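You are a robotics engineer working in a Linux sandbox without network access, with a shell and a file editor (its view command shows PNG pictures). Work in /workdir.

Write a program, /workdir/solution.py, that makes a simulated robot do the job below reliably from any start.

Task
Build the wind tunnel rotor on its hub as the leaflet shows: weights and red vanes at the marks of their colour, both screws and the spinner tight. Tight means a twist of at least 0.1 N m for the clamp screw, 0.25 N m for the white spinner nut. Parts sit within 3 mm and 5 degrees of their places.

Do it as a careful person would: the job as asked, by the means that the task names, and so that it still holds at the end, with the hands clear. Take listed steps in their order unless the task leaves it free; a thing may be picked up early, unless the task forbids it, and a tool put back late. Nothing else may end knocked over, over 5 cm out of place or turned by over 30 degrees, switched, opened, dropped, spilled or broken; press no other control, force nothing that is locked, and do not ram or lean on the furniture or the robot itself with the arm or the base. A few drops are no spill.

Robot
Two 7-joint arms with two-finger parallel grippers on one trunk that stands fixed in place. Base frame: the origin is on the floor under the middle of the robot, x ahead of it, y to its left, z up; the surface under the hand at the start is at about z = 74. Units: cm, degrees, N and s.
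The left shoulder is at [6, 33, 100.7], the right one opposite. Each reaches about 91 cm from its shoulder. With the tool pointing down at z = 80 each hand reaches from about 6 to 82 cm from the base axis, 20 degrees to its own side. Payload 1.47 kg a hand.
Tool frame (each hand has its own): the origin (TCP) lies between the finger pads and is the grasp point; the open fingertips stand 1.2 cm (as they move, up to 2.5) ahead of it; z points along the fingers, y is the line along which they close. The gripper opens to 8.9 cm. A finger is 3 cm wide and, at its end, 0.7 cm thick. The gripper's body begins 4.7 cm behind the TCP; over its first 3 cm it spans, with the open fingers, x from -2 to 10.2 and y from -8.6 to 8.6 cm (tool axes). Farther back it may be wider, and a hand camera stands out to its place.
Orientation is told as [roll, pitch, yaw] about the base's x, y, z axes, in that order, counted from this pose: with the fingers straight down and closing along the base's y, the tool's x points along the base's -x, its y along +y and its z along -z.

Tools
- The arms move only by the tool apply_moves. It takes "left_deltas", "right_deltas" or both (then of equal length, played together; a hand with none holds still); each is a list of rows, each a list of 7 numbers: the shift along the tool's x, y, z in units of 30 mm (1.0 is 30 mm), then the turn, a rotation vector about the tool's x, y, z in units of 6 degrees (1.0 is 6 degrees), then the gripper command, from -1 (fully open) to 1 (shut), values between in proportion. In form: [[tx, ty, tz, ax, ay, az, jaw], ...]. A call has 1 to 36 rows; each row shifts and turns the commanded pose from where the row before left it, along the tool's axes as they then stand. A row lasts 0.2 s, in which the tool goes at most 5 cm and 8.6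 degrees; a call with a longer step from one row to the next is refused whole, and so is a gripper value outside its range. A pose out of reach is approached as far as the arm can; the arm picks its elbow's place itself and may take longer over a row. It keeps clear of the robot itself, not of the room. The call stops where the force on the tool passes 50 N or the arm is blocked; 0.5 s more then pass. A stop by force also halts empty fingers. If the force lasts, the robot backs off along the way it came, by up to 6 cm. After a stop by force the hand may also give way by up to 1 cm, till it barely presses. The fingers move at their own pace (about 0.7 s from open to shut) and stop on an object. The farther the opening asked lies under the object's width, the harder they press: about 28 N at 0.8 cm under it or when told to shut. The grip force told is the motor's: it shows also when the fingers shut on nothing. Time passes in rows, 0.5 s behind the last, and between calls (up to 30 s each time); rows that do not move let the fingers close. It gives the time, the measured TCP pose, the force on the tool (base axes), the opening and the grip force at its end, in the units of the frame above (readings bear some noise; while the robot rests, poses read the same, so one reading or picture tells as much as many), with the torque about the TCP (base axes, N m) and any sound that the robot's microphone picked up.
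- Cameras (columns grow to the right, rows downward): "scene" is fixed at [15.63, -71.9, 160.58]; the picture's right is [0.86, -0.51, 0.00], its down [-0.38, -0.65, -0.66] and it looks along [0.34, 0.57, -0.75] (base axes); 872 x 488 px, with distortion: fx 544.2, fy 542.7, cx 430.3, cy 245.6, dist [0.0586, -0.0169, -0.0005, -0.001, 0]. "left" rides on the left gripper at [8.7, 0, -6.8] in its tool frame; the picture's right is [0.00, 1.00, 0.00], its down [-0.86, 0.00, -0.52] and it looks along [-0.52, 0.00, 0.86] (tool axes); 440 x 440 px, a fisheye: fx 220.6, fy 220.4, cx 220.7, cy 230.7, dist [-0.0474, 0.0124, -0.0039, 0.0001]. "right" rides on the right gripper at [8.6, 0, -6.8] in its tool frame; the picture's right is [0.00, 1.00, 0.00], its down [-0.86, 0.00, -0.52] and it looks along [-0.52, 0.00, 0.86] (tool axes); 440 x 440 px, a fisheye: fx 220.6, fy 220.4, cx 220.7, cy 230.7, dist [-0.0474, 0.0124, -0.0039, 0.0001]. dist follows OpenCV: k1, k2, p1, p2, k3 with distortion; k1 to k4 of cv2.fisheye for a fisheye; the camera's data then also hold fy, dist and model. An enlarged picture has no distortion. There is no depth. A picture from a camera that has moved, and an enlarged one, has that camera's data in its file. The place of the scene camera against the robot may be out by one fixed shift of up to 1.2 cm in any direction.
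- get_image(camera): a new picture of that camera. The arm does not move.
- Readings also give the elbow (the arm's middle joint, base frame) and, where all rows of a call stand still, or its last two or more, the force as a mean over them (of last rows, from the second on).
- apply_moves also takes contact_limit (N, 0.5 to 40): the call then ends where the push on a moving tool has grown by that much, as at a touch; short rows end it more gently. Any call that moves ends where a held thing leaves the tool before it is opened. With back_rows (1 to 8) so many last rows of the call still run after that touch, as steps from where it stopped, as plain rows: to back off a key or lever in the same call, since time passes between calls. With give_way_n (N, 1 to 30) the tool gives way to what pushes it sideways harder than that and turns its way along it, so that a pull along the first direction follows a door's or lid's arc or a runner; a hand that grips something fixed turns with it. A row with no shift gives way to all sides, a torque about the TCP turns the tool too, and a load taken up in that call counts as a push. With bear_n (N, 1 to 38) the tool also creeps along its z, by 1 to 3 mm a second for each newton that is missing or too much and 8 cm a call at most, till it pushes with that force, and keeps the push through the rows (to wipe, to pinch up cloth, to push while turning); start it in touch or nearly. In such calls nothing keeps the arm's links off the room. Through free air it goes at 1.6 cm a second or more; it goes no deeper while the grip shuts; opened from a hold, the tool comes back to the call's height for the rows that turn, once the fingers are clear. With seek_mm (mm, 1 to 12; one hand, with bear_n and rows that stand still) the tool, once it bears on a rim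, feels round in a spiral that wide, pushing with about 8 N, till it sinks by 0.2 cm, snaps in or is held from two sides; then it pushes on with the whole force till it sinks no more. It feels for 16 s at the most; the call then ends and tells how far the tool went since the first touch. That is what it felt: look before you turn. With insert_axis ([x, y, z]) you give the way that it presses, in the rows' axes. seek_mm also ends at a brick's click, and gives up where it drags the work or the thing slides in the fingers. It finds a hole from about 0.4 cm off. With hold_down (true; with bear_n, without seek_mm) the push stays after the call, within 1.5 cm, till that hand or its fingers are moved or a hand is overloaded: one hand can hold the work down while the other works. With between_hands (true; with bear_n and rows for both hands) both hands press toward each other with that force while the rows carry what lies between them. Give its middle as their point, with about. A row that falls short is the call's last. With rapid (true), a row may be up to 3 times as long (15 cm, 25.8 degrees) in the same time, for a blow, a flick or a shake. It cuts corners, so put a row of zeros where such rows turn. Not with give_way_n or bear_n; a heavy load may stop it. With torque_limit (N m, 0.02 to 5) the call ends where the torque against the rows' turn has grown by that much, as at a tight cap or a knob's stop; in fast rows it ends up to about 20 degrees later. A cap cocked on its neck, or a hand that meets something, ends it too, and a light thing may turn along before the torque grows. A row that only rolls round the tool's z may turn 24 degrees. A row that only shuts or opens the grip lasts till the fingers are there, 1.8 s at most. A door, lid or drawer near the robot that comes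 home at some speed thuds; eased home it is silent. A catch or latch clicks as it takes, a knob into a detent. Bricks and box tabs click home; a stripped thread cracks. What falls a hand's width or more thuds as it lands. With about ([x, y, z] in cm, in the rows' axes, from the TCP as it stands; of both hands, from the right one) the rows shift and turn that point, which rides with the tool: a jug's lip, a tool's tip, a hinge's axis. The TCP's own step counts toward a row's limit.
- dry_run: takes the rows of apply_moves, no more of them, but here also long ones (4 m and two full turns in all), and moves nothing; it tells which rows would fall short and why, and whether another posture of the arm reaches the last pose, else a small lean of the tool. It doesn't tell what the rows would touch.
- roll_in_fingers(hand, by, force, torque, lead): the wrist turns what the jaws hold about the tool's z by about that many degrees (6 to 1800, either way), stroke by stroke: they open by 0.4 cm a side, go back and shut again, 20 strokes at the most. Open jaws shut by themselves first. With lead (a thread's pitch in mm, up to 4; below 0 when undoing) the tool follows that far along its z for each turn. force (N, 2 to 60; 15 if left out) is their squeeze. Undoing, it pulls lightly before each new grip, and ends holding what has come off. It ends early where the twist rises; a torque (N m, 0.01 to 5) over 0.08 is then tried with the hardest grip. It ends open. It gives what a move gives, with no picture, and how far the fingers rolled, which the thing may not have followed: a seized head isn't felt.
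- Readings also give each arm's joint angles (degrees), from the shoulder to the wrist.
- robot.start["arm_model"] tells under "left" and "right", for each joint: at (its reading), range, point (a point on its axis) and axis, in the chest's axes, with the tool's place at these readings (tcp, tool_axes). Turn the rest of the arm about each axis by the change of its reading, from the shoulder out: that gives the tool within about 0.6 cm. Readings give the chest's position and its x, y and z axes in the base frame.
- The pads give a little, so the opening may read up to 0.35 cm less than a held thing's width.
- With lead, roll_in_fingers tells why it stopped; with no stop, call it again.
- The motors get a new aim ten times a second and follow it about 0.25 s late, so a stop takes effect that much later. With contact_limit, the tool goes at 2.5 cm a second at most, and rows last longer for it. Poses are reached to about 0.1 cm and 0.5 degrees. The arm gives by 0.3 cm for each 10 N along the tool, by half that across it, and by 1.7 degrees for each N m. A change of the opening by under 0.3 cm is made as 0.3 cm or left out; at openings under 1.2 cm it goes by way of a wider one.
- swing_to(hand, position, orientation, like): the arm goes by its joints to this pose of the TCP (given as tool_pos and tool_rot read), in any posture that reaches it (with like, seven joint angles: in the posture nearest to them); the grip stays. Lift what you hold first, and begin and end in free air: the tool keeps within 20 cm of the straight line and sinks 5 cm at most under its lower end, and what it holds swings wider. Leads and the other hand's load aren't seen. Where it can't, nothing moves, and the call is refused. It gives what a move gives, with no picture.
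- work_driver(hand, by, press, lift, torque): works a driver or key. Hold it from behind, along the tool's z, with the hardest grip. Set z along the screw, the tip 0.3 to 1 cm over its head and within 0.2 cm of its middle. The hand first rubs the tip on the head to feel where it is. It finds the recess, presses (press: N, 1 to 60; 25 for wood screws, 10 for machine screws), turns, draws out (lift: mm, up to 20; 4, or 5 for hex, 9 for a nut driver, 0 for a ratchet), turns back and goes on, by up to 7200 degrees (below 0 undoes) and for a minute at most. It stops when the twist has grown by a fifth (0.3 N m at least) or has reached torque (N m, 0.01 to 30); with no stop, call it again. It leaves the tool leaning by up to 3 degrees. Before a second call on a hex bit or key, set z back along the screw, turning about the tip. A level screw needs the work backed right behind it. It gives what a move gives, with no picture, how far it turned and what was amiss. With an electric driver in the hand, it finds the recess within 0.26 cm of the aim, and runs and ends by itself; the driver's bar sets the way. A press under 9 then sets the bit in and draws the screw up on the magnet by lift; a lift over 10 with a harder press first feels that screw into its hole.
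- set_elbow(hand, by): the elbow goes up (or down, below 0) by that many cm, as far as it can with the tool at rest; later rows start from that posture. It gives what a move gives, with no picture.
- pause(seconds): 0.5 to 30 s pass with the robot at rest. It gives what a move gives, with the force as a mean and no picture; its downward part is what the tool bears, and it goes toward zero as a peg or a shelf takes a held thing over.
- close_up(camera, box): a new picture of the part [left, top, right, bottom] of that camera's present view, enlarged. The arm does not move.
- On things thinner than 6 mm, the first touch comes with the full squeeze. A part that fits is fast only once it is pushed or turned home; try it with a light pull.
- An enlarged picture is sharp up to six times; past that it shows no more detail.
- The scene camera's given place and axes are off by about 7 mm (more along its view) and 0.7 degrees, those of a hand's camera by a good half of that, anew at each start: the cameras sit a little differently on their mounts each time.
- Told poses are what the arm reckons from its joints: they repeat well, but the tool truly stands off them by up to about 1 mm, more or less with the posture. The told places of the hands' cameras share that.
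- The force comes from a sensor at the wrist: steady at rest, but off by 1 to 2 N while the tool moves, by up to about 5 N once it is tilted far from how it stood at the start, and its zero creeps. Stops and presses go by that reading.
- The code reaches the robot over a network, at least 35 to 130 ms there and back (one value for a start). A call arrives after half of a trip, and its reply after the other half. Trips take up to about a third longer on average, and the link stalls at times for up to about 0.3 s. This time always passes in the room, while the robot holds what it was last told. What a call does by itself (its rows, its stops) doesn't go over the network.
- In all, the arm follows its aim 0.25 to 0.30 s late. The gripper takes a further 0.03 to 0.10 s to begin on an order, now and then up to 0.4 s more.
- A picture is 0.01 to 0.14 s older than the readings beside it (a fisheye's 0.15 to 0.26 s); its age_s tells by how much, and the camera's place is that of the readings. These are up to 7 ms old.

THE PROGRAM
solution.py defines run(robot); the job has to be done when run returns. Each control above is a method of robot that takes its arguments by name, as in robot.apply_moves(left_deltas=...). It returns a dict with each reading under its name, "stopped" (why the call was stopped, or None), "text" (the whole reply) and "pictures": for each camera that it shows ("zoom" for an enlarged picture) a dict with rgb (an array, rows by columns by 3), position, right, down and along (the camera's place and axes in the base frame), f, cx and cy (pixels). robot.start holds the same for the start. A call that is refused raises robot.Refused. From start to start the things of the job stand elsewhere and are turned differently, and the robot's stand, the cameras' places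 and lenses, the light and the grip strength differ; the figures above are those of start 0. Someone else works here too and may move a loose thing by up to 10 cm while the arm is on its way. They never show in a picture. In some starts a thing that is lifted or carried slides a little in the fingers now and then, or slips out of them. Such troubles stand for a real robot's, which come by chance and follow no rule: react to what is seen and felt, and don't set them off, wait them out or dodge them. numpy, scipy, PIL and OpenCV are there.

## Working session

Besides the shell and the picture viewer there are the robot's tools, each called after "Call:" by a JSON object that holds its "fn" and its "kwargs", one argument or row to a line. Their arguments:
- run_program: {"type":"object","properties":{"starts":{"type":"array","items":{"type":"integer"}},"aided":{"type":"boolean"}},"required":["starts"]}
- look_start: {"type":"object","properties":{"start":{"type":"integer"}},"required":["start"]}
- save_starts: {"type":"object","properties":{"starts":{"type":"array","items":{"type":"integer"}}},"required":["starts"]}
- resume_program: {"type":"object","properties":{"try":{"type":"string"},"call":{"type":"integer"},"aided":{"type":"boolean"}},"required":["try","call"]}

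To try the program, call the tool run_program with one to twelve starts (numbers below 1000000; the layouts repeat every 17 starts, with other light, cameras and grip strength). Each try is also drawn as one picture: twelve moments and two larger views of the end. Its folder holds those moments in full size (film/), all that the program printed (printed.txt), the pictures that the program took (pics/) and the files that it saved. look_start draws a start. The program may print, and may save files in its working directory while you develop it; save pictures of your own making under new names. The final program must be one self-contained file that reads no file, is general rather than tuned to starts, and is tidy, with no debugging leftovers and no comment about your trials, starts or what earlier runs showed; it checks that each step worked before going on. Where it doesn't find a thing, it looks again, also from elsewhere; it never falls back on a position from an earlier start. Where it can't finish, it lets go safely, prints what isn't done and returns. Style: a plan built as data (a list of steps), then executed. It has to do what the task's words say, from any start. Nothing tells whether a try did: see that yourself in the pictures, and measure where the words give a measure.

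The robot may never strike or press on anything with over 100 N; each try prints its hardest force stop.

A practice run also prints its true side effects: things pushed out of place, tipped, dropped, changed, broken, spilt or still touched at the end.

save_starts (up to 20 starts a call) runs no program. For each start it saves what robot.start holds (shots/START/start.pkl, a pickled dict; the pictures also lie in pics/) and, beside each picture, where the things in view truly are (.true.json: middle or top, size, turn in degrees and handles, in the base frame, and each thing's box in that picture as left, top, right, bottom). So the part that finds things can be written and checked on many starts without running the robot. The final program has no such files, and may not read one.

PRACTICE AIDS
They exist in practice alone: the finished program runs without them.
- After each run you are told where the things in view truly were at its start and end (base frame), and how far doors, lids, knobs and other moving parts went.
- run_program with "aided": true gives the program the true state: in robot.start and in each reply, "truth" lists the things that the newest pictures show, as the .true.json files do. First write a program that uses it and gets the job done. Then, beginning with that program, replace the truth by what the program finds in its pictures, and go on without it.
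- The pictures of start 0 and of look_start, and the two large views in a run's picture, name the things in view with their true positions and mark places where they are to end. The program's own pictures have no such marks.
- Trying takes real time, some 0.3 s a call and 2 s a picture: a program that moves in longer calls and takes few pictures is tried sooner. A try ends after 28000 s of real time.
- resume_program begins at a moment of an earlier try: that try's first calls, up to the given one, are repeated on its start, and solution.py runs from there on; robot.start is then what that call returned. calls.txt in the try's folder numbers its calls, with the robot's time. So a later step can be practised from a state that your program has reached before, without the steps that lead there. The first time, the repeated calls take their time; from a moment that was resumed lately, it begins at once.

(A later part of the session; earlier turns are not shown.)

```bash
cd /workdir && cat src/27_world.py src/28_kinds.py src/30_arm.py
```

```text
# ------------------------------------------------------- things, clearance

def planes_of(piece):
    return np.unique(np.round(ConvexHull(piece).equations, 3), axis=0)


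def middle_of(pieces):
    corners = np.vstack(pieces)
    return (corners.min(0) + corners.max(0)) / 2


def skin(pieces, spacing, extra=0.0):
    """Points all over these pieces; the fourth column is the extra room that each asks for."""
    points = []
    for piece in pieces:
        for a, b, c in piece[ConvexHull(piece).simplices]:
            n = math.ceil(max(norm(b - a), norm(c - a), norm(c - b)) / spacing)
            u, v = np.array([(i, j) for i in range(n + 1) for j in range(n + 1 - i)]).T / n
            points.append(a + np.outer(u, b - a) + np.outer(v, c - a))
    points = np.vstack([*pieces, *points])
    points = points[np.unique(np.round(points / (0.7 * spacing)), axis=0, return_index=True)[1]]
    return np.c_[points, np.full(len(points), extra)]


def carried(where, points):
    return np.c_[put(where, points[:, :3]), points[:, 3]]


class Kind:
    """A sort of thing.

    colour: what it is spotted by. features: the (shape, colour) pairs that its pose is fitted
    by. rests: the (roll, pitch) angles at which it can lie. mark: the part of it that shows
    its colour as it stands, if not the whole. alike: the turns that leave it looking the same.
    """

    def __init__(self, name, shape, colour=None, features=None, rests=((0, 0),), mark=None, alike=None):
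        self.name, self.shape, self.colour = name, shape, colour
        self.features = features or [(shape, colour)]
        self.mark = mark or shape
        self.alike = alike or [np.eye(4)]
        self.round = len(self.alike) > 2
        self.corners = np.vstack(shape)
        self.middle = middle_of(shape)
        self.radius = float(np.linalg.norm(self.corners - self.middle, axis=1).max())
        self.solids = [(planes_of(p), p.min(0), p.max(0)) for p in shape]
        self.rests = [self.settled(turn(y=pitch) @ turn(x=roll)) for roll, pitch in rests]

    def settled(self, where, floor=BENCH):
        """This pose, raised or lowered till the thing stands on the floor given."""
        return moved(where, (floor - put(where, self.corners)[:, 2].min()) * EZ)

    def marked(self, where):
        return placed(where, self.mark if tilt_of(where) < 10 else self.shape)

    def skin(self):
        return skin(self.shape, 0.4 + self.radius / 20)


class Thing:
    """A thing at its place. It is sure once its pose is known well enough to plan a grip by."""

    def __init__(self, kind, where, quality=1.0, sure=False):
        self.kind, self.where, self.quality, self.sure = kind, where, quality, sure
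        self.fitted = False

    @property
    def middle(self):
        return put(self.where, self.kind.middle)

    @property
    def corners(self):
        return put(self.where, self.kind.corners)

    @property
    def pieces(self):
        return placed(self.where, self.kind.shape)

    def distance(self, points, most):
        """The least distance from these points to the thing, told up to most."""
        span = most + points[:, 3].max()
        near = points[np.linalg.norm(points[:, :3] - self.middle, axis=1) < self.kind.radius + span]
        local = put(inv(self.where), near[:, :3])
        for planes, low, high in self.kind.solids if len(near) else ():
            k = ((local > low - span) & (local < high + span)).all(1)
            if k.any():
                most = min(most, ((local[k] @ planes[:, :3].T + planes[:, 3]).max(1) - near[k, 3]).min())
        return float(most)

    def hides(self, points, eye):
        """Which of these points lie in the thing, or behind it as seen from the eye."""
        hidden = np.zeros(len(points), bool)
        sight = points - eye
        aside = np.linalg.norm(np.cross(sight, self.middle - eye), axis=1) / np.linalg.norm(sight, axis=1)
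        if aside.min() < self.kind.radius:
            local = put(inv(self.where), np.vstack([eye, points]))
            for planes, _, _ in self.kind.solids:
                out = local @ planes[:, :3].T + planes[:, 3] + 0.04
                crossing = out[1:] / np.where(np.abs(out[1:] - out[0]) < 1e-9, 1e-9, out[1:] - out[0])
                enter = np.where(out[1:] > 0, np.where(out[0] > 0, 2, crossing), 0).max(1)
                hidden |= enter < np.where((out[0] > 0) & (out[1:] <= 0), crossing, 1).min(1)
        return hidden


def clearance(things, points, poses, most=1.0, enough=-9.0, floor=BENCH):
    """The least distance from the things and the floor to points carried through the poses.

    The search ends as soon as it falls under enough.
    """
    middles = [thing.middle for thing in things]
    for where in poses:
        world = carried(where, points)
        low, high = (world[:, :3] - world[:, 3:]).min(0), (world[:, :3] + world[:, 3:]).max(0)
        most = min(most, low[2] - floor)
        for thing, middle in zip(things, middles):
            if most >= enough and norm(middle - np.clip(middle, low, high)) < thing.kind.radius + most:
                most = thing.distance(world, most)
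        if most < enough:
            break
    return most


@functools.lru_cache(maxsize=None)
def hand(opening):
    """The gripper at this opening."""
    p = finger_pieces(opening)
    kind = Kind("hand", p + HAND_BODY)
    kind.skin = np.vstack([skin(p[0:2] + p[3:5], 0.45), skin([p[2], p[5]], 0.9, 0.25), skin(HAND_BODY, 1.3, 0.45)])
    return kind


# ------------------------------------------------------ the sorts of things

BOTH_WAYS = [np.eye(4), turn(z=180)]
ROUND = [turn(z=angle) for angle in range(0, 360, 15)]
STANDING_OR_LYING = ((0, 0), (0, 90))
VANE_RESTS = ((-75.5, -3.1), (-12, 14), (120, 0), (165, 5))


def reversible(length):
    return ROUND + [shift(z=length) @ turn(x=180) @ spin for spin in ROUND]


def circle(radius, x=0.0, y=0.0, z=0.0):
    return lathe((radius, z)) + (x, y, 0)


FOREARM = Kind("forearm", [lathe((6, -5), (6, 37), sides=8)])
HUB = Kind("hub", [HUB_BODY, put(turn(z=-22.5), box(-7.5, 7.5, -7.5, 7.5, -HUB_HEIGHT, -5.0)),
                   lathe((5.5, -5.4), (5.5, -2.4), sides=12), *SHAFT,
                   *(POST + ray(a, BOLT_CIRCLE) for a in (67.5, 247.5))], "steel", HUB_MARKS)
LEAFLET = Kind("leaflet", [np.array([(x, y, z) for y in (-21.1, 21.1) for x, z in ((0, 0), (14.3, 26.3), (18.7, 0))])],
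               "white", mark=[box(0, 6, -21, 21, 0, 0)])
TRAY_HOLES = {"weight": [(x, -2.1, 0.8) for x in (-6.3, -2.1, 2.1, 6.3)],
              "pin": [(x, 2.1, 0.7) for x in (-6.3, -2.1)], "screw": [(x, 2.1, 0.38) for x in (2.1, 6.3)]}
TRAY_KIND = Kind("tray", TRAY, "wood", [(TRAY, "wood"), (
    [circle(r, x, y, TRAY_HEIGHT) for holes in TRAY_HOLES.values() for x, y, r in holes], "any")])
RACK_KIND = Kind("rack", RACK, "not bench", [(RACK, "wood"), ([box(-1.7, 1.7, -16.8, 16.8, 2.6, 2.6)], "any")])
STAND_KIND = Kind("stand", STAND, "wood", [(STAND, "wood"), (placed(IN_STAND, [DRIVER_BODY]), "orange")])
DRIVER = Kind("driver", DRIVER_SHAPE, "orange", [([DRIVER_BODY], "orange"), ([BIT_TIP], "any")],
              mark=[box(-2.1, 2.1, -2.1, 2.1, 22.4, 22.4)], alike=BOTH_WAYS)
BLUE_WEIGHT = Kind("blue weight", WEIGHT, "blue", rests=STANDING_OR_LYING, alike=reversible(2.8))
BRASS_WEIGHT = Kind("brass weight", WEIGHT, "yellow", rests=STANDING_OR_LYING, alike=reversible(2.8))
DOWEL = Kind("dowel pin", PIN, "metal", [(PIN, "any")], STANDING_OR_LYING, [circle(0.55, z=4.4)], reversible(4.4))
RED_VANE = Kind("red vane", VANE, "red", rests=VANE_RESTS)
BLACK_VANE = Kind("black vane", VANE, "black", rests=VANE_RESTS)
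DISC_HOLES = [circle(r, s * x, s * y, 0.2) for s in (1, -1) for r, x, y in ((0.38, 3.6, 0), (0.7, 0, 3.6))]
CLAMP = Kind("clamp disc", DISC, "white", [(DISC, "steel"), (DISC_HOLES, "any")], alike=BOTH_WAYS)
CLAMP_SCREW = Kind("screw", SCREW, "metal", [(SCREW, "any")], rests=((0, 75),), alike=ROUND)
YELLOW = Kind("yellow ring", YELLOW_RING, "yellow", alike=ROUND)
GREEN = Kind("green ring", GREEN_RING, "green", alike=ROUND)
NUT = Kind("spinner", SPINNER, "white", [(SPINNER, "any")], alike=ROUND)

# The places in the tray and the rack where each sort of part is kept.
SLOTS = {kind: (TRAY_KIND, [shift(x, y, z) for x, y, _ in TRAY_HOLES[holes]])
         for kind, holes, z in ((BLUE_WEIGHT, "weight", 0.6), (BRASS_WEIGHT, "weight", 0.6), (DOWEL, "pin", 0.6),
                                (CLAMP_SCREW, "screw", 1.12))}
SLOTS[RED_VANE] = SLOTS[BLACK_VANE] = (RACK_KIND, RACK_SLOTS)
# The turns that a thing's colour alone, seen from above, does not tell apart.
SPINS = {LEAFLET: (0, 180), TRAY_KIND: (0, 180), RACK_KIND: (0, 180), CLAMP_SCREW: range(0, 360, 60),
         CLAMP: range(0, 180, 12)}
STOCK = ((LEAFLET, 1), (CLAMP, 1), (RACK_KIND, 1), (TRAY_KIND, 1), (YELLOW, 1), (GREEN, 1), (RED_VANE, 2),
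         (BLACK_VANE, 6), (NUT, 1), (BLUE_WEIGHT, 2), (BRASS_WEIGHT, 2), (DOWEL, 2), (CLAMP_SCREW, 2))


# ------------------------------------------------------------------ an arm

def line(start, goal, step=3.0):
    """The poses of a straight path, one for each row."""
    far, angle = gap(start, goal)
    n = max(1, math.ceil(max(far / step, angle / min(8.0, 3 * step + 1))))
    return [between(start, goal, k / n) for k in range(1, n + 1)]


class Arm:
    """One arm with its gripper and camera."""

    def __init__(self, robot, name):
        start = robot.start
        self.robot, self.name, self.reading = robot, name, start
        self.side = 1.0 if name == "left" else -1.0
        chest = pose(start["chest position"], np.array(start["chest axes"], float).T)
        self.chain = Chain(start["arm_model"][name], chest)
        self.home = upright((33, 45 * self.side, 114), 180 + 20 * self.side)
        self.aim, self.opening = self.pose, FULL_OPENING
        self.lens = start["pictures"][name]
        self.mount, self.fix = inv(self.pose) @ View(self.lens).told, np.eye(4)
        self.balance = np.ones(3, np.float32)
        self.hub = None                     # the hub's pose as this arm reckons it
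        self.load, self.grip = None, None   # what it holds, and how

    def read(self, what):
        return np.array(self.reading[f"{self.name}_{what}"], float)

    @property
    def pose(self):
        r = Rotation.from_euler("xyz", self.read("tool_rot"), degrees=True).as_matrix()
        return pose(self.read("tool_pos"), r @ DOWN)

    @property
    def width(self):
        return float(self.read("gripper_width"))

    @property
    def camera(self):
        """The camera's pose in the tool's frame."""
        return self.mount @ self.fix

    @property
    def skin(self):
        """Points on the hand and on its load, in the tool's frame."""
        points = hand(round(max(self.width, self.opening), 1)).skin
        return np.vstack([points, carried(inv(self.grip.tool), self.load.kind.skin)]) if self.load else points

    @property
    def bulk(self):
        """The hand, its load and the forearm, as things that the other arm has to avoid."""
        elbow, wrist = self.chain.forward(self.read("joint angles"))[1][[3, 5]]
        return [Thing(hand(round(self.width, 1)), self.pose), Thing(FOREARM, pose(elbow, align(EZ, wrist - elbow))),
                *([self.load] if self.load else [])]

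    def bearing(self, point):
        return heading(np.asarray(point) - self.chain.shoulder)

    def posture(self, goal):
        """Joint angles for this pose if it is within easy reach, else None."""
        q = self.chain.solve(goal)
        return q if q is not None and abs(q[6]) < 160 else None

    def links(self, q):
        """Balls that cover the forearm and the wrist."""
        points = self.chain.forward(q)[1]
        return np.c_[np.linspace(points[3], points[5], 8), np.full(8, 6.0)]

    # Moving.

    def follow(self, path, **options):
        """Plays a list of poses. Returns why it was stopped, or None."""
        jaw = float(np.clip(1 - 2 * self.opening / FULL_OPENING, -1, 1))
        for i in range(0, len(path), 36):
            part = path[i:i + 36]
            steps = [inv(a) @ b for a, b in zip([self.aim] + part, part)]
            rows = [[*map(float, step[:3, 3] / 3), *map(float, rotv(step) / 6), jaw] for step in steps]
            self.reading = self.robot.apply_moves(**{self.name + "_deltas": rows}, **options)
            stopped = self.reading["stopped"]
            self.aim = self.pose if stopped else part[-1]
            self.keep_track()
            if stopped:
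                return stopped
        return None

    def keep_track(self):
        """Notes where the load is now, or that it is gone."""
        if self.load:
            self.load.where = self.pose @ inv(self.grip.tool)
            if self.width < 0.4 * self.grip.width:
                thing, self.load = self.load, None
                thing.where, thing.sure = thing.kind.settled(thing.where), False
                raise Trouble(f"the {thing.kind.name} slipped out of the {self.name} hand")

    def call(self, control, **arguments):
        """Runs one of the robot's own routines with this hand. Returns its report."""
        self.reading = getattr(self.robot, control)(hand=self.name, **arguments)
        self.aim = self.pose
        self.keep_track()
        return self.reading["text"]

    def go(self, path, within=0.3):
        """Moves through free air, and corrects the end till it is within so many cm."""
        goal, idle = path[-1], self.read("force")
        for _ in range(4):
            if self.follow(path + [goal]) or norm(self.read("force") - idle) > 10:
                self.relax()
                raise Trouble(f"the {self.name} arm met something on its way")
            far, angle = gap(self.pose, goal)
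            self.aim = between(self.aim, self.pose, 1.0 if far > 0.2 or angle > 1 else 0.6)
            if far < within and angle < 0.4 + 4 * within:
                return
            path = line(self.aim, goal)
        if far > within + 0.3 or angle > 3:
            raise Trouble(f"the {self.name} arm fell {far:.1f} cm and {angle:.0f} degrees short")

    def move(self, goal, step=3.0, within=0.3):
        self.go(line(self.aim, goal, step), within)

    def feel(self, goal, force=4.0, step=0.3):
        """Moves toward the goal till it touches something. Returns how far short it ended."""
        way = unit(goal[:3, 3] - self.aim[:3, 3])
        self.follow(line(self.aim, goal, step) + [goal], contact_limit=force)
        return float((goal[:3, 3] - self.pose[:3, 3]) @ way)

    def relax(self):
        """Ends a push: a move that is stopped at once takes the arm's aim back to where it stands."""
        self.follow([moved(self.aim, 0.4 * unit(self.read("force")))], contact_limit=1)
        self.aim = self.pose

    def push(self, height, force):
        """Presses straight down, giving way to the sides, till the tool is at this height or bears this force."""
        idle = self.read("force")[2]
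        for _ in range(12):
            missing = force - (self.read("force")[2] - idle)
            if missing < 2 or self.pose[2, 3] < height:
                break
            self.follow(line(self.aim, moved(self.aim, -min(0.9, 0.2 + missing / 20) * EZ), 0.12), give_way_n=1.5)
        reached = self.pose[2, 3]
        self.relax()
        return reached

    def seek(self, radius):
        """Feels round for a hole under the load."""
        down = self.aim[:3, :3].T @ -EZ
        if not self.follow([self.aim] * 3, bear_n=8, seek_mm=10 * radius, insert_axis=down.tolist()):
            self.relax()

    def open(self, opening):
        self.opening = min(opening, FULL_OPENING)
        self.follow([self.aim] * 3)

    def glide(self, start, goal, step=3.0):
        """A straight path on which the wrist turns the way that its joints allow."""
        q0, q1 = self.read("joint angles"), self.chain.solve(goal, margin=0)
        if q1 is None:
            return line(start, goal, step)
        e0, e1 = (rotv(inv(self.chain.forward(q)[0]) @ p) for q, p in ((q0, start), (q1, goal)))
        fine = [start]
        for s in np.linspace(0, 1, 13)[1:]:
            r = self.chain.forward(q0 + (q1 - q0) * s)[0][:3, :3] @ rotm(e0 + (e1 - e0) * s)
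            fine += line(fine[-1], pose(start[:3, 3] * (1 - s) + goal[:3, 3] * s, r), 0.4)
        rows = [start]
        for here, after in zip(fine[1:], fine[2:]):
            far, angle = gap(rows[-1], after)
            if far > step or angle > 8.3:
                rows.append(here)
        return rows[1:] + [goal]

    def swing(self, goal):
        """Goes by the joints, into the posture that the plans count on."""
        q = self.posture(goal)
        if np.abs(q - self.read("joint angles")).max() > 15:
            angles = Rotation.from_matrix(goal[:3, :3] @ DOWN).as_euler("xyz", degrees=True)
            with contextlib.suppress(self.robot.Refused):
                self.call("swing_to", position=goal[:3, 3].tolist(), orientation=angles.tolist(), like=q.tolist())

    # Looking.

    def close_up(self, points, border=0.0):
        """An enlarged picture that holds these points and a border (cm) round them."""
        c = put(inv(self.pose @ self.camera), np.atleast_2d(points))
        depth = np.maximum(c[:, 2:], 1.0)
        low, high = ((c[:, :2] - border) / depth).min(0), ((c[:, :2] + border) / depth).max(0)
        part = self.box_for(np.clip((low + high) / 2, -1.1, 1.1), np.clip((high - low).max() / 2, 0.165, 1.2))
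        view = View(self.robot.close_up(camera=self.name, box=part)["pictures"]["zoom"], self.fix)
        view.balance, view.tool = self.balance, view.told @ inv(self.mount)
        view.fingers = placed(view.tool, finger_pieces(self.width) + [PALM])
        return view

    def box_for(self, middle, half):
        """The part of the fisheye picture whose enlargement is this square of the image plane."""
        lens, s, one = self.lens, np.linspace(-1, 1, 9), np.ones(9)

        def side(x, y):
            xy = middle + half * np.c_[x, y]
            r = np.maximum(np.linalg.norm(xy, axis=1, keepdims=True), 1e-9)
            bent = sum(k * np.arctan(r) ** (2 * i + 1) for i, k in enumerate([1, *lens["dist"]]))
            return xy * bent / r * (lens["f"], lens["fy"]) + (lens["cx"], lens["cy"])
        low = np.array([side(-one, s)[:, 0].max(), side(s, -one)[:, 1].max()])
        high = np.array([side(one, s)[:, 0].min(), side(s, one)[:, 1].min()])
        centre, last = (low + high) / 2, np.array(lens["rgb"].shape[1::-1]) - 1
        corners = np.clip([np.minimum(low, centre - 12), np.maximum(high, centre + 12)], 0, last)
        return [int(round(v)) for v in corners.ravel()]

    def viewpoints(self, target, toward, distance):
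        """Tool poses that put the camera at this distance from the target, the likeliest first.

        toward is the wanted direction from the target to the camera.
        """
        bearing, choices = self.bearing(target), []
        leans = [(0, 0), *itertools.product((15, 30, 45), range(0, 360, 45))]
        for (lean, aside), spin in itertools.product(leans, range(-135, 136, 15)):
            r = rotm(ray(bearing + aside - 90, lean)) @ rotm((0, 0, bearing + 180 + spin)) @ DOWN
            for sight in (12, 22, 32):
                look = rotm((0, -sight, 0)) @ EZ
                miss = math.degrees(math.acos(np.clip(-(r @ look) @ unit(toward), -1, 1)))
                cost = miss + 0.4 * lean - 4 * (r[:, 0] @ self.aim[:3, 0])
                choices.append((cost, pose(target - r @ (self.camera[:3, 3] + look * distance), r)))
        return [where for _, where in sorted(choices, key=lambda c: c[0])]
```

```bash
cd /workdir && cat src/40_find.py src/45_grips.py
```

```text
# ---------------------------------------------------------- finding things

class Survey:
    """Views of one area, laid over each other as seen from above."""

    CELL = 0.25

    def __init__(self, views, low, high, known=()):
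        self.views, self.low = views, np.array(low, float)
        self.size = tuple(int(n) for n in (np.array(high) - low) / self.CELL)
        self.weights = []
        for view in views:
            pixels = np.stack(np.meshgrid(*(np.arange(n) for n in view.size)), -1)
            steep = np.maximum(-view.rays(pixels)[..., 2], 0) ** 8
            self.weights.append(steep.astype(np.float32))
        self.cover([piece for thing in known for piece in thing.pieces])
        self.bare = self.bench = np.ones(self.size[::-1], np.uint8)

    def find_bench(self):
        """Marks where the bench is, and where it is bare."""
        other, seen = self.plan("not bench", BENCH)
        bare = cv2.morphologyEx(np.uint8((other < 0.3) * seen), cv2.MORPH_OPEN, np.ones((5, 5)))
        count, labels, stats, _ = cv2.connectedComponentsWithStats(bare)
        if count < 2:
            raise Lost("the bench is not to be seen")
        self.bare = np.uint8(labels == 1 + np.argmax(stats[1:, cv2.CC_STAT_AREA]))
        top = cv2.fillConvexPoly(0 * bare, cv2.convexHull(cv2.findNonZero(self.bare)), 1)
        self.bench = cv2.erode(top, np.ones((7, 7)))
        return self

    def cover(self, pieces):
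        """Leaves out what these pieces and the fingers hide."""
        for view, weight in zip(self.views, self.weights):
            weight[cv2.dilate(silhouette(view, pieces + view.fingers), np.ones((5, 5), np.uint8)) > 0] = 0

    def plan(self, colour, z):
        """How much each cell at this height has the colour, and whether it was seen."""
        total, weights = 0.0, 1e-9
        cells = np.array([[self.CELL, 0, self.low[0]], [0, self.CELL, self.low[1]], [0, 0, z], [0, 0, 1]])
        for view, weight in zip(self.views, self.weights):
            lens = np.array([[view.f[0], 0, view.centre[0]], [0, view.f[1], view.centre[1]], [0, 0, 1]])
            both = cv2.warpPerspective(cv2.merge([channel(view, colour) * weight, weight]),
                                       lens @ inv(view.pose)[:3] @ cells, self.size,
                                       flags=cv2.INTER_LINEAR | cv2.WARP_INVERSE_MAP)
            total, weights = total + both[..., 0], weights + both[..., 1]
        return total / weights, (weights > 1e-3).astype(np.float32)

    def point(self, column, row, z=BENCH):
        return np.array([*(self.low + self.CELL * np.array([column, row])), z])

    def peak(self, plan, z):
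        """The highest value of a plan, and its place."""
        row, column = np.unravel_index(plan.argmax(), plan.shape)
        return float(plan[row, column]), self.point(column, row, z)

    def stencil(self, pieces, radius):
        n = int(radius / self.CELL)
        mask = np.zeros((2 * n + 1, 2 * n + 1), np.uint8)
        for piece in pieces:
            corners = piece[:, :2] / self.CELL + n
            cv2.fillConvexPoly(mask, np.round(corners[hull_of(corners)] * 16).astype(np.int32), 1, shift=4)
        return mask

    def matches(self, kind, rest, most, least=0.2):
        """The places where a thing that lies this way may be: (score, pose), the best first."""
        mark = kind.marked(rest)
        middle = middle_of(mark)
        reach = np.linalg.norm((np.vstack(mark) - middle)[:, :2], axis=1).max()
        colour, seen = self.plan(kind.colour, middle[2])
        around = colour = colour + 0.3 * (1 - seen)
        if kind.colour == "metal":      # shadows look like metal too, but have no bare bench round them
            around = np.maximum(colour, 1.5 * self.plan("not bench", middle[2])[0] + 1 - seen)
        rim = cv2.getStructuringElement(cv2.MORPH_ELLIPSE, (2 * int(2.5 + reach / 4) + 1,) * 2)
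        circular = kind is CLAMP or kind.round and tilt_of(rest) < 1
        yaws = np.arange(0, 360, 360 if circular else min(30, round(45 / reach)))
        best, best_yaw = np.zeros_like(colour), np.zeros_like(colour)
        for yaw in yaws:
            inside = self.stencil(placed(turn(z=yaw) @ pose(-middle), mark), reach + 2.5)
            band = cv2.dilate(inside, rim) - inside
            score = cv2.filter2D(colour, -1, inside / inside.sum()) - cv2.filter2D(around, -1, band / band.sum())
            best_yaw[score > best] = yaw
            best = np.maximum(best, score)
        found, best = [], best * self.bench
        while len(found) < most and best.max() > least:
            row, column = np.unravel_index(best.argmax(), best.shape)
            at = pose(self.point(column, row, middle[2]))
            found.append((float(best[row, column]), at @ turn(z=best_yaw[row, column]) @ pose(-middle) @ rest))
            cv2.circle(best, (int(column), int(row)), int((1.2 + 0.3 * reach) / self.CELL), 0, -1)
        return found


def spot_hub(survey):
    """The best match for the hub's coloured marks: (score up to 1, pose)."""
    top = BENCH + HUB_HEIGHT
    red, vivid, white = (survey.plan(colour, top)[0] for colour in ("red", "vivid", "white"))
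    face = survey.stencil([HUB_BODY], 9).astype(np.float32)
    best = (0.0, None)
    for yaw in range(-90, 90, 5):
        score = cv2.filter2D(white, -1, face / face.sum())
        for plan, (shape, _) in zip((vivid, red), HUB_MARKS):
            marks = survey.stencil(placed(turn(z=yaw), shape), 9)
            score *= np.maximum(cv2.filter2D(plan, -1, (1.2 * marks - 0.2 * face) / marks.sum()), 0)
        score, place = survey.peak(score, top)
        if score > best[0]:
            best = (score, pose(place) @ turn(z=yaw))
    return best


def best_views(views, point, most=3):
    """The views that show this point best."""
    def merit(view):
        off = np.abs(view.project(point) / view.size - 0.5).max()
        return unit(view.eye - point)[2] - 2 * max(off - 0.3, 0)
    return sorted((v for v in views if v.shows(v.project(point), 5)), key=merit, reverse=True)[:most]


def presence(views, colour, pieces):
    """How much of this colour the views show where these pieces are."""
    shares = [cv2.mean(channel(view, colour), silhouette(view, pieces))[0]
              for view in best_views(views, middle_of(pieces))]
    return float(np.mean(shares)) if shares else 0.0


def weigh(views, kind, guess, freedom, search, known):
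    """The thing that fits these views best near the guess, with a quality from 0 to 1."""
    views = best_views(views, middle_of(kind.marked(guess)))
    where, share = fit(views, kind.features, guess, freedom, 0.35, search, known)
    return Thing(kind, where, share * min(1.0, 2 * presence(views, kind.colour, kind.marked(where))))


def is_new(thing, known):
    return all(norm(thing.middle - other.middle) > 0.5 + 0.5 * min(thing.kind.radius, other.kind.radius)
               for other in known if other.kind.radius < 2 * thing.kind.radius)


def in_holders(survey, kind, known):
    """What may be parts of this kind at their places in the tray or the rack."""
    holder, slots = SLOTS.get(kind, (None, []))
    places = [thing.where @ slot for thing in known if thing.kind is holder for slot in slots]
    return [weigh(survey.views, kind, where, (0.1, 0.1, 0, 0, 0, 0 if kind.round else 2), 0, known)
            for where in places
            if is_new(Thing(kind, where), known) and presence(survey.views, kind.colour, kind.marked(where)) > 0.2]


def on_the_bench(survey, kind, known, propped=False):
    """What may be things of this kind lying on the bench or, if propped, on something low."""
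    matches = [match for rest in kind.rests for match in survey.matches(kind, rest, 3)]
    freedom, search = ((1, 1, 2, 15, 15, 15), 2.0) if propped else ((1, 1, 0, 0, 0, 10), 0.6)
    things = []
    for (score, where), spin in itertools.product(matches, SPINS.get(kind, (0,))):
        centre = pose(middle_of(kind.marked(where)))
        where = centre @ turn(z=spin) @ inv(centre) @ where
        faces_away = kind is LEAFLET and where[:2, 0] @ where[:2, 3] < 0
        if score > 0.55 * max(s for s, _ in matches) and not faces_away and is_new(Thing(kind, where), known):
            things.append(weigh(survey.views, kind, where, freedom, search, known))
            things[-1].quality *= min(1.0, 0.3 + 1.3 * score)
    return things


def spot(survey, kind, count, known):
    """Up to count things of this kind that are not among the known ones."""
    found, maybe = [], in_holders(survey, kind, known)

    def accept(least):
        before = len(found)
        for thing in sorted(maybe, key=lambda t: -t.quality):
            if len(found) < count and thing.quality > least and is_new(thing, known + found):
                thing.sure = thing.quality > 0.45 and tilt_of(thing.where) < 1 and kind is not CLAMP
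                found.append(thing)
                if kind not in (TRAY_KIND, RACK_KIND):
                    survey.cover(thing.pieces)
        return len(found) > before

    accept(0.5)
    while len(found) < count:
        maybe += on_the_bench(survey, kind, known + found)
        if not accept(0.25):
            break
    return found


# ------------------------------------------------------------------- grips

# tool: the tool's pose in the part's frame. width: what the fingers close on. play: how much
# wider they come down. cost: how much less this grip is liked than the best.
Grip = namedtuple("Grip", "tool width play cost")
PAD = 1.55      # half a finger's width


def pinch(tips, along, closing, width, play=1.0, cost=0.0, pitches=(0,), senses=(1, -1)):
    """The grips, either way round, with the fingertips at this point.

    A pitched grip has the lower corner of each fingertip at the same depth.
    """
    grips = []
    for sense, pitch in itertools.product(senses, pitches):
        y, z = sense * unit(closing), unit(along)
        corner = PAD * np.sign(pitch)
        tool = (pose(tips, np.column_stack([np.cross(y, z), y, z])) @ shift(x=-corner * (1 - abs(pitch) / 45))
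                @ turn(y=pitch) @ shift(corner, 0, -tip_of(width)))
        grips.append(Grip(tool, width, play, cost + abs(pitch) / 10))
    return grips


def from_above(height, width, play, spins=(0,), pitches=(0, -20, 20, -40, 40)):
    return [grip for spin in spins for grip in pinch(height * EZ, -EZ, ray(spin), width, play, 0, pitches, (1,))]


def from_the_side(edge, beyond, width, roll=0):
    """Grips on a lying round part that leave it free above this edge."""
    side = shift(z=edge) @ turn(y=roll)
    return pinch(put(side, (beyond, 0, -PAD)), side[:3, 0], EY, width, 1.0)


def blade_grips():
    grips = []
    for x, sense in itertools.product((5.5, 7.5), (1, -1)):
        cut = shift(x, 0, 0.7) @ turn(x=blade_twist(x))
        grips += pinch(put(cut, (0, 0.3 * sense, 0)), sense * cut[:3, 1], cut[:3, 2], 0.5, 1.2, 1 + x / 10,
                       (0, -20, 20))
    return grips


def vane_side_grips():
    grips = blade_grips()
    for sense in (1, -1):
        for edge, roll in itertools.product((0.4, 0.7, 1.0), (-15, 0, 15, 30)):
            r = turn(x=sense * roll)
            tips = put(shift(0, 0.25 * sense, -edge) @ r, (0, 0, -PAD))
            grips += pinch(tips, sense * r[:3, 1], EX, 1.8, 1.0, edge)
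        grips += pinch((-0.1, 0.3 * sense, -0.2), sense * EY, EZ, 3.2, 1.2, 0.5, (0, -20, 20, -40, 40))
    return grips


# The grips by which a part is fitted, and others by which it can be lifted or handed over.
WEIGHT_GRIPS = (from_above(1.85, 1.4, 1.2), from_the_side(1.3, 0.5, 1.4))
VANE_GRIPS = (pinch(0.3 * EZ, -EZ, EY, 1.8, 0.9, 0, (0, -20, 20), (-1,))
              + pinch(0.3 * EZ, -EZ, EY, 1.8, 0.9, 0.7, (0, -20, 20), (1,)), vane_side_grips())
GRIPS = {
    BLUE_WEIGHT: WEIGHT_GRIPS,
    BRASS_WEIGHT: WEIGHT_GRIPS,
    DOWEL: (from_above(3.1, 1.2, 1.2), from_the_side(2.5, 0.42, 1.2)),
    RED_VANE: VANE_GRIPS,
    BLACK_VANE: VANE_GRIPS,
    CLAMP: (from_above(0.65, 3.8, 1.2, range(0, 180, 30)), []),
    CLAMP_SCREW: (from_above(SHANK - 0.1, 1.08, 1.0), from_the_side(SHANK - 0.33, 0.2, 0.58, 15)),
    YELLOW: (from_above(0.35, 5.35, 1.4), []),
    GREEN: (from_above(0.3, 5.35, 1.4), []),
    NUT: (from_above(0.3, 5.35, 1.4), []),
    DRIVER: (from_above(16.4, 4.2, 1.8, (90,), (0,)) + from_above(17.2, 4.2, 1.8, (90,), (-20, 20, -35, 35)), []),
}
```

```bash
cd /workdir && cat src/50_cell.py src/55_routes.py
```

```text
# ----------------------------------------------------------- the workplace

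AREA = ((15, -105), (105, 85))      # the corners of all that the arms can see


def slant(azimuth, elevation):
    return ray(azimuth, math.cos(math.radians(elevation))) + math.sin(math.radians(elevation)) * EZ


class Workplace:
    """The two arms, what they know of the bench, and their ways across it."""

    def __init__(self, robot):
        self.arms = [Arm(robot, "left"), Arm(robot, "right")]
        self.things = []
        self.survey = None
        self.blue_holes = []
        self.rounds = 0

    def other(self, arm):
        return self.arms[arm is self.arms[0]]

    def loose(self, kind):
        return [t for t in self.things if t.kind is kind and not t.fitted]

    def obstacles(self, *but):
        """All that stands on the bench or is fitted, but for the things named."""
        return [t for t in self.things if t not in but and all(t is not arm.load for arm in self.arms)]

    def posture(self, arm, goal):
        """The arm's joint angles at this pose, if it gets there with its links clear."""
        q = arm.posture(goal)
        return q if q is not None and clearance(self.obstacles(), arm.links(q), [np.eye(4)]) > 0.5 else None

    # Travel.

    def travel(self, arm, goal, within=0.3):
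        """Goes to a pose, with the other arm out of the way unless it holds something."""
        if not self.other(arm).load:
            self.park(self.other(arm))
        self.cross(arm, goal, within)

    def cross(self, arm, goal, within):
        """Goes to a pose by the lowest way that is clear."""
        points, things = arm.skin, self.obstacles() + self.other(arm).bulk
        need = 0.8 * clearance(things, points, [arm.aim, goal], 2.5) - 0.05

        def raised(where, height):
            where = moved(where, max(height - where[2, 3], 0) * EZ)
            for _ in range(8 if where[2, 3] == height else 0):
                if norm(put(where, (0, 0, -25)) - arm.chain.shoulder) < 60 or arm.chain.solve(where) is not None:
                    break
                where = moved(where, ray(arm.bearing(where[:3, 3]), -2))
            return where
        for height in (0, 83, 86, 89, 92, 96, 100, 105, 110, 116, 122):
            up, over = raised(arm.aim, height), raised(goal, height)
            rise, sink = line(arm.aim, up), line(over, goal)
            path = rise + [up] + arm.glide(up, over) + [over] + sink
            if clearance(things, points, path, need + 0.01, need) >= need:
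                break
        arm.go(path, within)

    def park(self, arm):
        if gap(arm.aim, arm.home)[0] > 2:
            self.cross(arm, arm.home, 1.0)
            if not arm.load:
                arm.swing(arm.home)

    def unfold(self):
        """Takes both arms up and apart."""
        for arm in self.arms:
            arm.follow(line(arm.aim, moved(arm.aim, max(arm.home[2, 3] - arm.aim[2, 3], 0) * EZ)))
            arm.follow(line(arm.aim, pose(arm.home[:3, 3], arm.aim[:3, :3])))
            arm.swing(arm.home)

    # Looking.

    def vantage(self, arm, target, toward, distance, screens):
        """A clear pose from which the arm's camera sees the target past the screens, or None."""
        other = self.other(arm)
        points, things = arm.skin, self.obstacles() + (other.bulk if other.load else [])
        for where in arm.viewpoints(target, toward, distance)[:900]:
            eye = put(where, arm.camera[:3, 3])
            if not any(thing.hides(target[None], eye) for thing in screens) \
                    and clearance(things, points, [where], 2.5, 2.5) >= 2.5 and self.posture(arm, where) is not None:
                return where
        return None

    def look(self, arm, target, toward, distance, border, screens=()):
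        """Goes and takes a picture; the list is empty if there is no place to take it from."""
        arm.opening = arm.opening if arm.load else FULL_OPENING
        where = self.vantage(arm, np.asarray(target, float), toward, distance, screens)
        if where is None:
            return []
        self.travel(arm, where, 0.5)
        arm.follow([arm.aim])
        return [arm.close_up(target, border)]

    def look_round(self, place, distance, border):
        """Pictures of a place from above and from two sides, by the nearer arm."""
        arm = min(self.arms, key=lambda a: norm(place - a.chain.shoulder) + 100 * bool(a.load))
        return [view for aside, elevation in ((-90, 58), (0, 90), (90, 58)) for view in
                self.look(arm, place, slant(arm.bearing(place) + aside, elevation), distance, border, self.obstacles())]

    def scan(self, xs, ys, distance, border):
        """Pictures from above a grid of places, each taken by the arm on its side."""
        views = {arm: [] for arm in self.arms}
        for column, y in enumerate(ys):
            arm = self.arms[int(y < 0)]
            for x in xs[::1 if column % 2 else -1]:
                views[arm] += self.look(arm, (x, y, BENCH), EZ, distance, border)
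        return views

    def calibrate(self, arm, guess):
        """Finds the hub's pose for this arm, and with it how the arm's camera sits."""
        centre, bearing = guess[:3, 3], arm.bearing(guess[:3, 3])
        views = []
        for azimuth, elevation in ((-110, 38), (-60, 68), (0, 45), (60, 68), (110, 38)):
            views += self.look(arm, centre, slant(bearing + azimuth, elevation), 26, 9.5)
        where, _ = fit(views, HUB_MARKS, guess, (2, 2, 0.05, 0, 0, 5), 0.4, 2.0, arm=arm)
        where[2, 3] = guess[2, 3]
        where, share = fit(views, HUB_MARKS, where, (1, 1, 0.05, 0, 0, 2), 0.2, 0,
                           [Thing(HUB, moved(where, -0.3 * EZ))], arm=arm)
        trace("calibrated", arm.name, where[:3, 3], round(yaw_of(where), 1), round(share, 2), arm.fix[:3, 3], len(views))
        if share < 0.6:
            raise Trouble("the hub's marks are not clear")
        arm.hub = where
        return views

    def find_hub(self, overviews, others):
        score, guess = max((spot_hub(overview) for overview in overviews), key=lambda found: found[0])
        trace("hub", round(score, 2))
        if score < 0.003:
            raise Lost("the hub is not to be seen")
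        self.things = [Thing(HUB, guess), *others]
        for arm in self.arms[::-1]:
            views = self.calibrate(arm, guess)
        blue = [presence(views, "blue", placed(arm.hub, [circle(1.2) + p])) for p in HUB_RINGS]
        self.blue_holes = list(np.argsort(blue)[2:])
        self.things[0].where, self.things[0].fitted = arm.hub, True

    def find_driver(self, overview):
        """The driver's stand and the driver in it."""
        height = BENCH + 16
        _, place = overview.peak(cv2.GaussianBlur(overview.plan("orange", height)[0], (0, 0), 8), height)
        arm = self.arms[int(place[1] < 0)]
        views = [view for side in (-90, 90)
                 for view in self.look(arm, place, slant(arm.bearing(place) + side, 75), 36, 13)]
        tried = []
        for _, top in Survey(views, place[:2] - 20, place[:2] + 20).matches(DRIVER, shift(z=BENCH) @ IN_STAND, 1):
            for spin in range(0, 180, 30):
                guess = top @ turn(z=spin) @ inv(IN_STAND)
                tried.append(Thing(STAND_KIND, *fit(views, STAND_KIND.features, guess, (1, 1, 0, 0, 0, 15), 0.8, 1.2)))
        stand = max(tried, key=lambda t: t.quality, default=None)
        note(views, STAND_KIND, stand.where) if stand else None
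        return [stand, Thing(DRIVER, stand.where @ IN_STAND)] if stand else []

    def take_stock(self):
        """Looks over the whole bench, each time from other places, and finds all that is not fitted."""
        self.rounds += 1
        offset = 6.0 * (self.rounds % 3 - 1)
        wide = self.scan([56 + offset], np.arange(40, -66, -26.0), 56, 42)
        known = [t for t in self.things if t.fitted]
        for arm in self.arms if not known else ():
            arm.balance[:] = white_balance(wide[arm])
        overview = Survey(sum(wide.values(), []), *AREA).find_bench()
        tools = self.find_driver(overview)
        if not known:
            self.find_hub([Survey(views, *AREA) for views in wide.values()], tools + spot(overview, LEAFLET, 1, []))
        known = [t for t in self.things if t.fitted] + tools
        ys = known[0].middle[1] + offset + np.arange(57, -58, -19.0)
        views = sum(self.scan(np.array([38, 57, 76]) - offset / 2, ys, 42, 20).values(), [])
        self.survey = Survey(views, *AREA, known).find_bench()
        for kind, count in STOCK:
            missing = count - sum(t.kind is kind for t in known)
            known += spot(self.survey, kind, missing, known) if missing else []
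        self.things = known
        trace("stock", " ".join(f"{t.kind.name[:5]}:{t.quality:.2f}" for t in known if not t.fitted))

    def examine(self, kind, place):
        """Looks closely at a place. Returns the thing of this kind that is there, if any."""
        views = self.look_round(place, 15 + 1.7 * kind.radius, kind.radius + 2.5)
        if len(views) < 2:
            return None
        half, known = kind.radius + 6, self.obstacles()
        survey = Survey(views, place[:2] - half, place[:2] + half, [t for t in known if t.kind in GRIPS])
        maybe = in_holders(survey, kind, known) + on_the_bench(survey, kind, known)
        if max([t.quality for t in maybe], default=0) < 0.75:
            for thing in on_the_bench(survey, kind, known, propped=True):
                thing.quality -= 0.08
                maybe.append(thing)
        best = max(maybe, key=lambda t: t.quality, default=None)
        trace("examined", kind.name, place, *((best.middle - place, tilt_of(best.where), best.quality) if best else ()))
        note(views, kind, best.where) if best else None
        return Thing(kind, best.where, best.quality, True) if best and best.quality > 0.35 else None

    def make_sure(self, thing):
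        """Finds a thing again, at its place or near it. Forgets it if it is not there."""
        self.things.remove(thing)
        kind, place = thing.kind, thing.middle
        found = self.examine(kind, place)
        if not found:
            views = self.look_round(place, 36, 18)
            nearby = spot(Survey(views, place[:2] - 22, place[:2] + 22, self.obstacles()), kind, 2,
                          self.obstacles()) if views else []
            found = next(filter(None, (self.examine(kind, t.middle) for t in nearby)), None)
        self.things += [found] if found else []
        return found


# ------------------------------------------------------------------ routes

HOVER = 7.5     # from how far back a hand looks at what it is about to take

# A stance is an arm with its grip on a thing that is at the pose where. A route takes a thing
# from one stance to another; if their arms differ, they meet with the thing at the pose meeting.
Stance = namedtuple("Stance", "cost arm grip where")
Route = namedtuple("Route", "start end meeting")


class Planner(Workplace):
    """Works out by which arms and grips a thing gets to its place."""

    def stance(self, arm, thing, where, grip, limit=np.inf):
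        """The best of the like ways to hold a thing at this pose, if one costs less than the limit."""
        things, best = self.obstacles(thing), None
        points = hand(round(grip.width + grip.play, 1)).skin
        middle = put(where, thing.kind.middle)

        def awkwardness(same):
            tool = same @ grip.tool
            return grip.cost + tilt_of(tool, -EZ) / 40 + abs(wrap(yaw_of(tool) - arm.bearing(middle) - 180)) / 250
        for same in sorted((where @ like for like in thing.kind.alike), key=awkwardness):
            tool, cost = same @ grip.tool, awkwardness(same)
            if cost >= limit or tilt_of(tool, -EZ) > 65:
                continue
            eye, top = put(tool, arm.camera[:3, 3]), put(tool, (0, 0, 1.5))
            cost += 1.5 * any(t.hides(top[None], eye)[0] or t.hides(top[None] + 4 * EZ, eye + 4 * EZ)[0] for t in things)
            room = clearance(things, points, [tool @ shift(z=-d) for d in (0.15, 1.5, 3, 5, HOVER)], 0.8, 0.2)
            cost += 3 * (0.8 - clearance(things, points, [tool @ shift(z=-d) for d in (0.7, 3)], 0.8))
            q = self.posture(arm, tool) if room >= 0.2 and cost < limit else None
            if q is not None and all(arm.posture(p) is not None for p in (tool @ shift(z=-HOVER), moved(tool, 8 * EZ))):
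                cost += max(abs(q[6]) - 130, 0) / 30 + max(abs(q[3] - 90) - 60, 0) / 20
                if cost < limit:
                    best, limit = Stance(cost, arm, grip, same), cost
        return best

    def stances(self, thing, grips, seat=None):
        """All the ways to hold a thing where it is, or at a seat on the hub, the best first."""
        found = (self.stance(arm, thing, thing.where if seat is None else arm.hub @ seat, grip)
                 for arm in self.arms for grip in grips)
        return sorted(filter(None, found), key=lambda s: s.cost)

    def can_lift(self, thing):
        """Whether there is any way to take this thing up."""
        fitted = [t for t in self.obstacles(thing) if t.fitted]
        return clearance(fitted, thing.kind.skin, [moved(thing.where, d * EZ) for d in range(3, 12)]) > 0.5 and any(
            self.stance(arm, thing, thing.where, grip) for grip in sum(GRIPS[thing.kind], []) for arm in self.arms)

    def route(self, thing, seat):
        """The best way to get a thing from where it lies to its seat, or None."""
        fitting, others = GRIPS[thing.kind]
        best, limit = None, np.inf
        for grip, arm in itertools.product(sorted(fitting, key=lambda g: g.cost), self.arms):
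            start = self.stance(arm, thing, thing.where, grip, limit - grip.cost)
            end = start and self.stance(arm, thing, arm.hub @ seat, grip, limit - start.cost)
            if end and not (thing.kind in (NUT, DRIVER) and grip.cost):
                best, limit = Route(start, end, None), start.cost + end.cost
        if best:
            return best
        pairs = itertools.product(self.stances(thing, others), self.stances(thing, fitting, seat) if others else [])
        for start, end in sorted(pairs, key=lambda pair: pair[0].cost + pair[1].cost):
            meeting = self.meeting(thing, start.arm, start.grip, end.grip) if start.arm is not end.arm else None
            if meeting is not None:
                return Route(start, end, meeting)
        return None

    def meeting(self, thing, giver, held, wanted):
        """Where the giver is to hold a thing for the other arm: the thing's pose for each of them, or None."""
        taker, things = self.other(giver), self.obstacles(thing)
        giving, taking = (hand(round(grip.width + grip.play, 1)).skin for grip in (held, wanted))
        shut = [Thing(hand(round(held.width, 1)), held.tool)]
        likes = [like for like in thing.kind.alike[:24:6] if clearance(
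            shut, taking, [like @ wanted.tool @ shift(z=-d) for d in (0, 3, HOVER)], floor=-np.inf) > 0.1]
        likes.sort(key=lambda like: round(abs((like @ wanted.tool)[:3, 1] @ held.tool[:3, 1]), 1))
        for like, place in itertools.product(likes, self.free_places(thing, (44, 0), 4.0, 6)):
            a, b = held.tool[:3, 2], (like @ wanted.tool)[:3, 2]
            up, left = -unit(a + b), unit(b - a) * giver.side
            level = pose(r=np.array([np.cross(left, up), left, up]))
            for height, lean, yaw in itertools.product((9, 13, 18, 24), (0, 20), (0, -25, 25)):
                where = pose(place + height * EZ) @ turn(z=yaw) @ turn(y=-lean) @ level
                ends = ((giver, giving, where @ held.tool), (taker, taking, where @ like @ wanted.tool))
                if clearance(things, thing.kind.skin, [where], 2.5) >= 2.5 and all(
                        clearance(things, points, [tool, tool @ shift(z=-HOVER)], 2.5, 2.5) >= 2.5
                        for _, points, tool in ends) and all(
                        self.posture(arm, tool @ shift(z=-d)) is not None for arm, _, tool in ends for d in (0, HOVER)):
                    return where, where @ like
        return None

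    def free_places(self, thing, near, room, most, apart=8.0):
        """Places on the bare bench with so much room round them, those near this point first."""
        survey = self.survey
        bare = cv2.morphologyEx(survey.bare, cv2.MORPH_CLOSE, np.ones((45, 45))) & survey.bench
        for other in self.obstacles(thing):
            corners = (other.corners[:, :2] - survey.low) / survey.CELL
            cv2.fillConvexPoly(bare, np.round(corners[hull_of(corners)]).astype(np.int32), 0)
        rows, columns = np.nonzero(cv2.distanceTransform(bare, cv2.DIST_L2, 5)[::4, ::4] * survey.CELL > room)
        places = []
        for place in sorted(map(survey.point, 4 * columns, 4 * rows), key=lambda p: norm(p[:2] - near)):
            if len(places) < most and all(norm(place - other) > apart for other in places):
                places.append(place)
        return places

    def lay_downs(self, thing, arm, grip, near):
        """The stances in which an arm with this grip can set a thing down, clear of where the blades will be."""
        kind, hub = thing.kind, arm.hub[:3, 3]
        rest = max(kind.rests, key=lambda r: r[2, :3] @ thing.where[2, :3])
        if kind.round and tilt_of(thing.where) > 45:
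            rest = max((kind.rests[-1] @ like for like in kind.alike), key=lambda r: -(r @ grip.tool)[2, 2])
        for place in self.free_places(thing, near, kind.radius + 2.5, 40, 5.0):
            for yaw in (0,) if kind.round and tilt_of(rest) < 1 else range(0, 360, 45):
                where = turn(z=yaw) @ rest
                where = moved(where, (place - put(where, kind.middle)) * (1, 1, 0))
                if norm((place - hub)[:2]) > SWEEP + kind.radius + 2:
                    yield from filter(None, [self.stance(arm, thing, where, grip)])

    def detour(self, thing, seat):
        """A way to move a thing to a place from which there is a route to its seat, or None."""
        for start in self.stances(thing, sum(GRIPS[thing.kind], []))[:4]:
            for end in itertools.islice(self.lay_downs(thing, start.arm, start.grip, (45, 0)), 40):
                was, thing.where = thing.where, end.where
                onward, thing.where = self.route(thing, seat), was
                if onward:
                    return Route(start, end, None)
        return None
```

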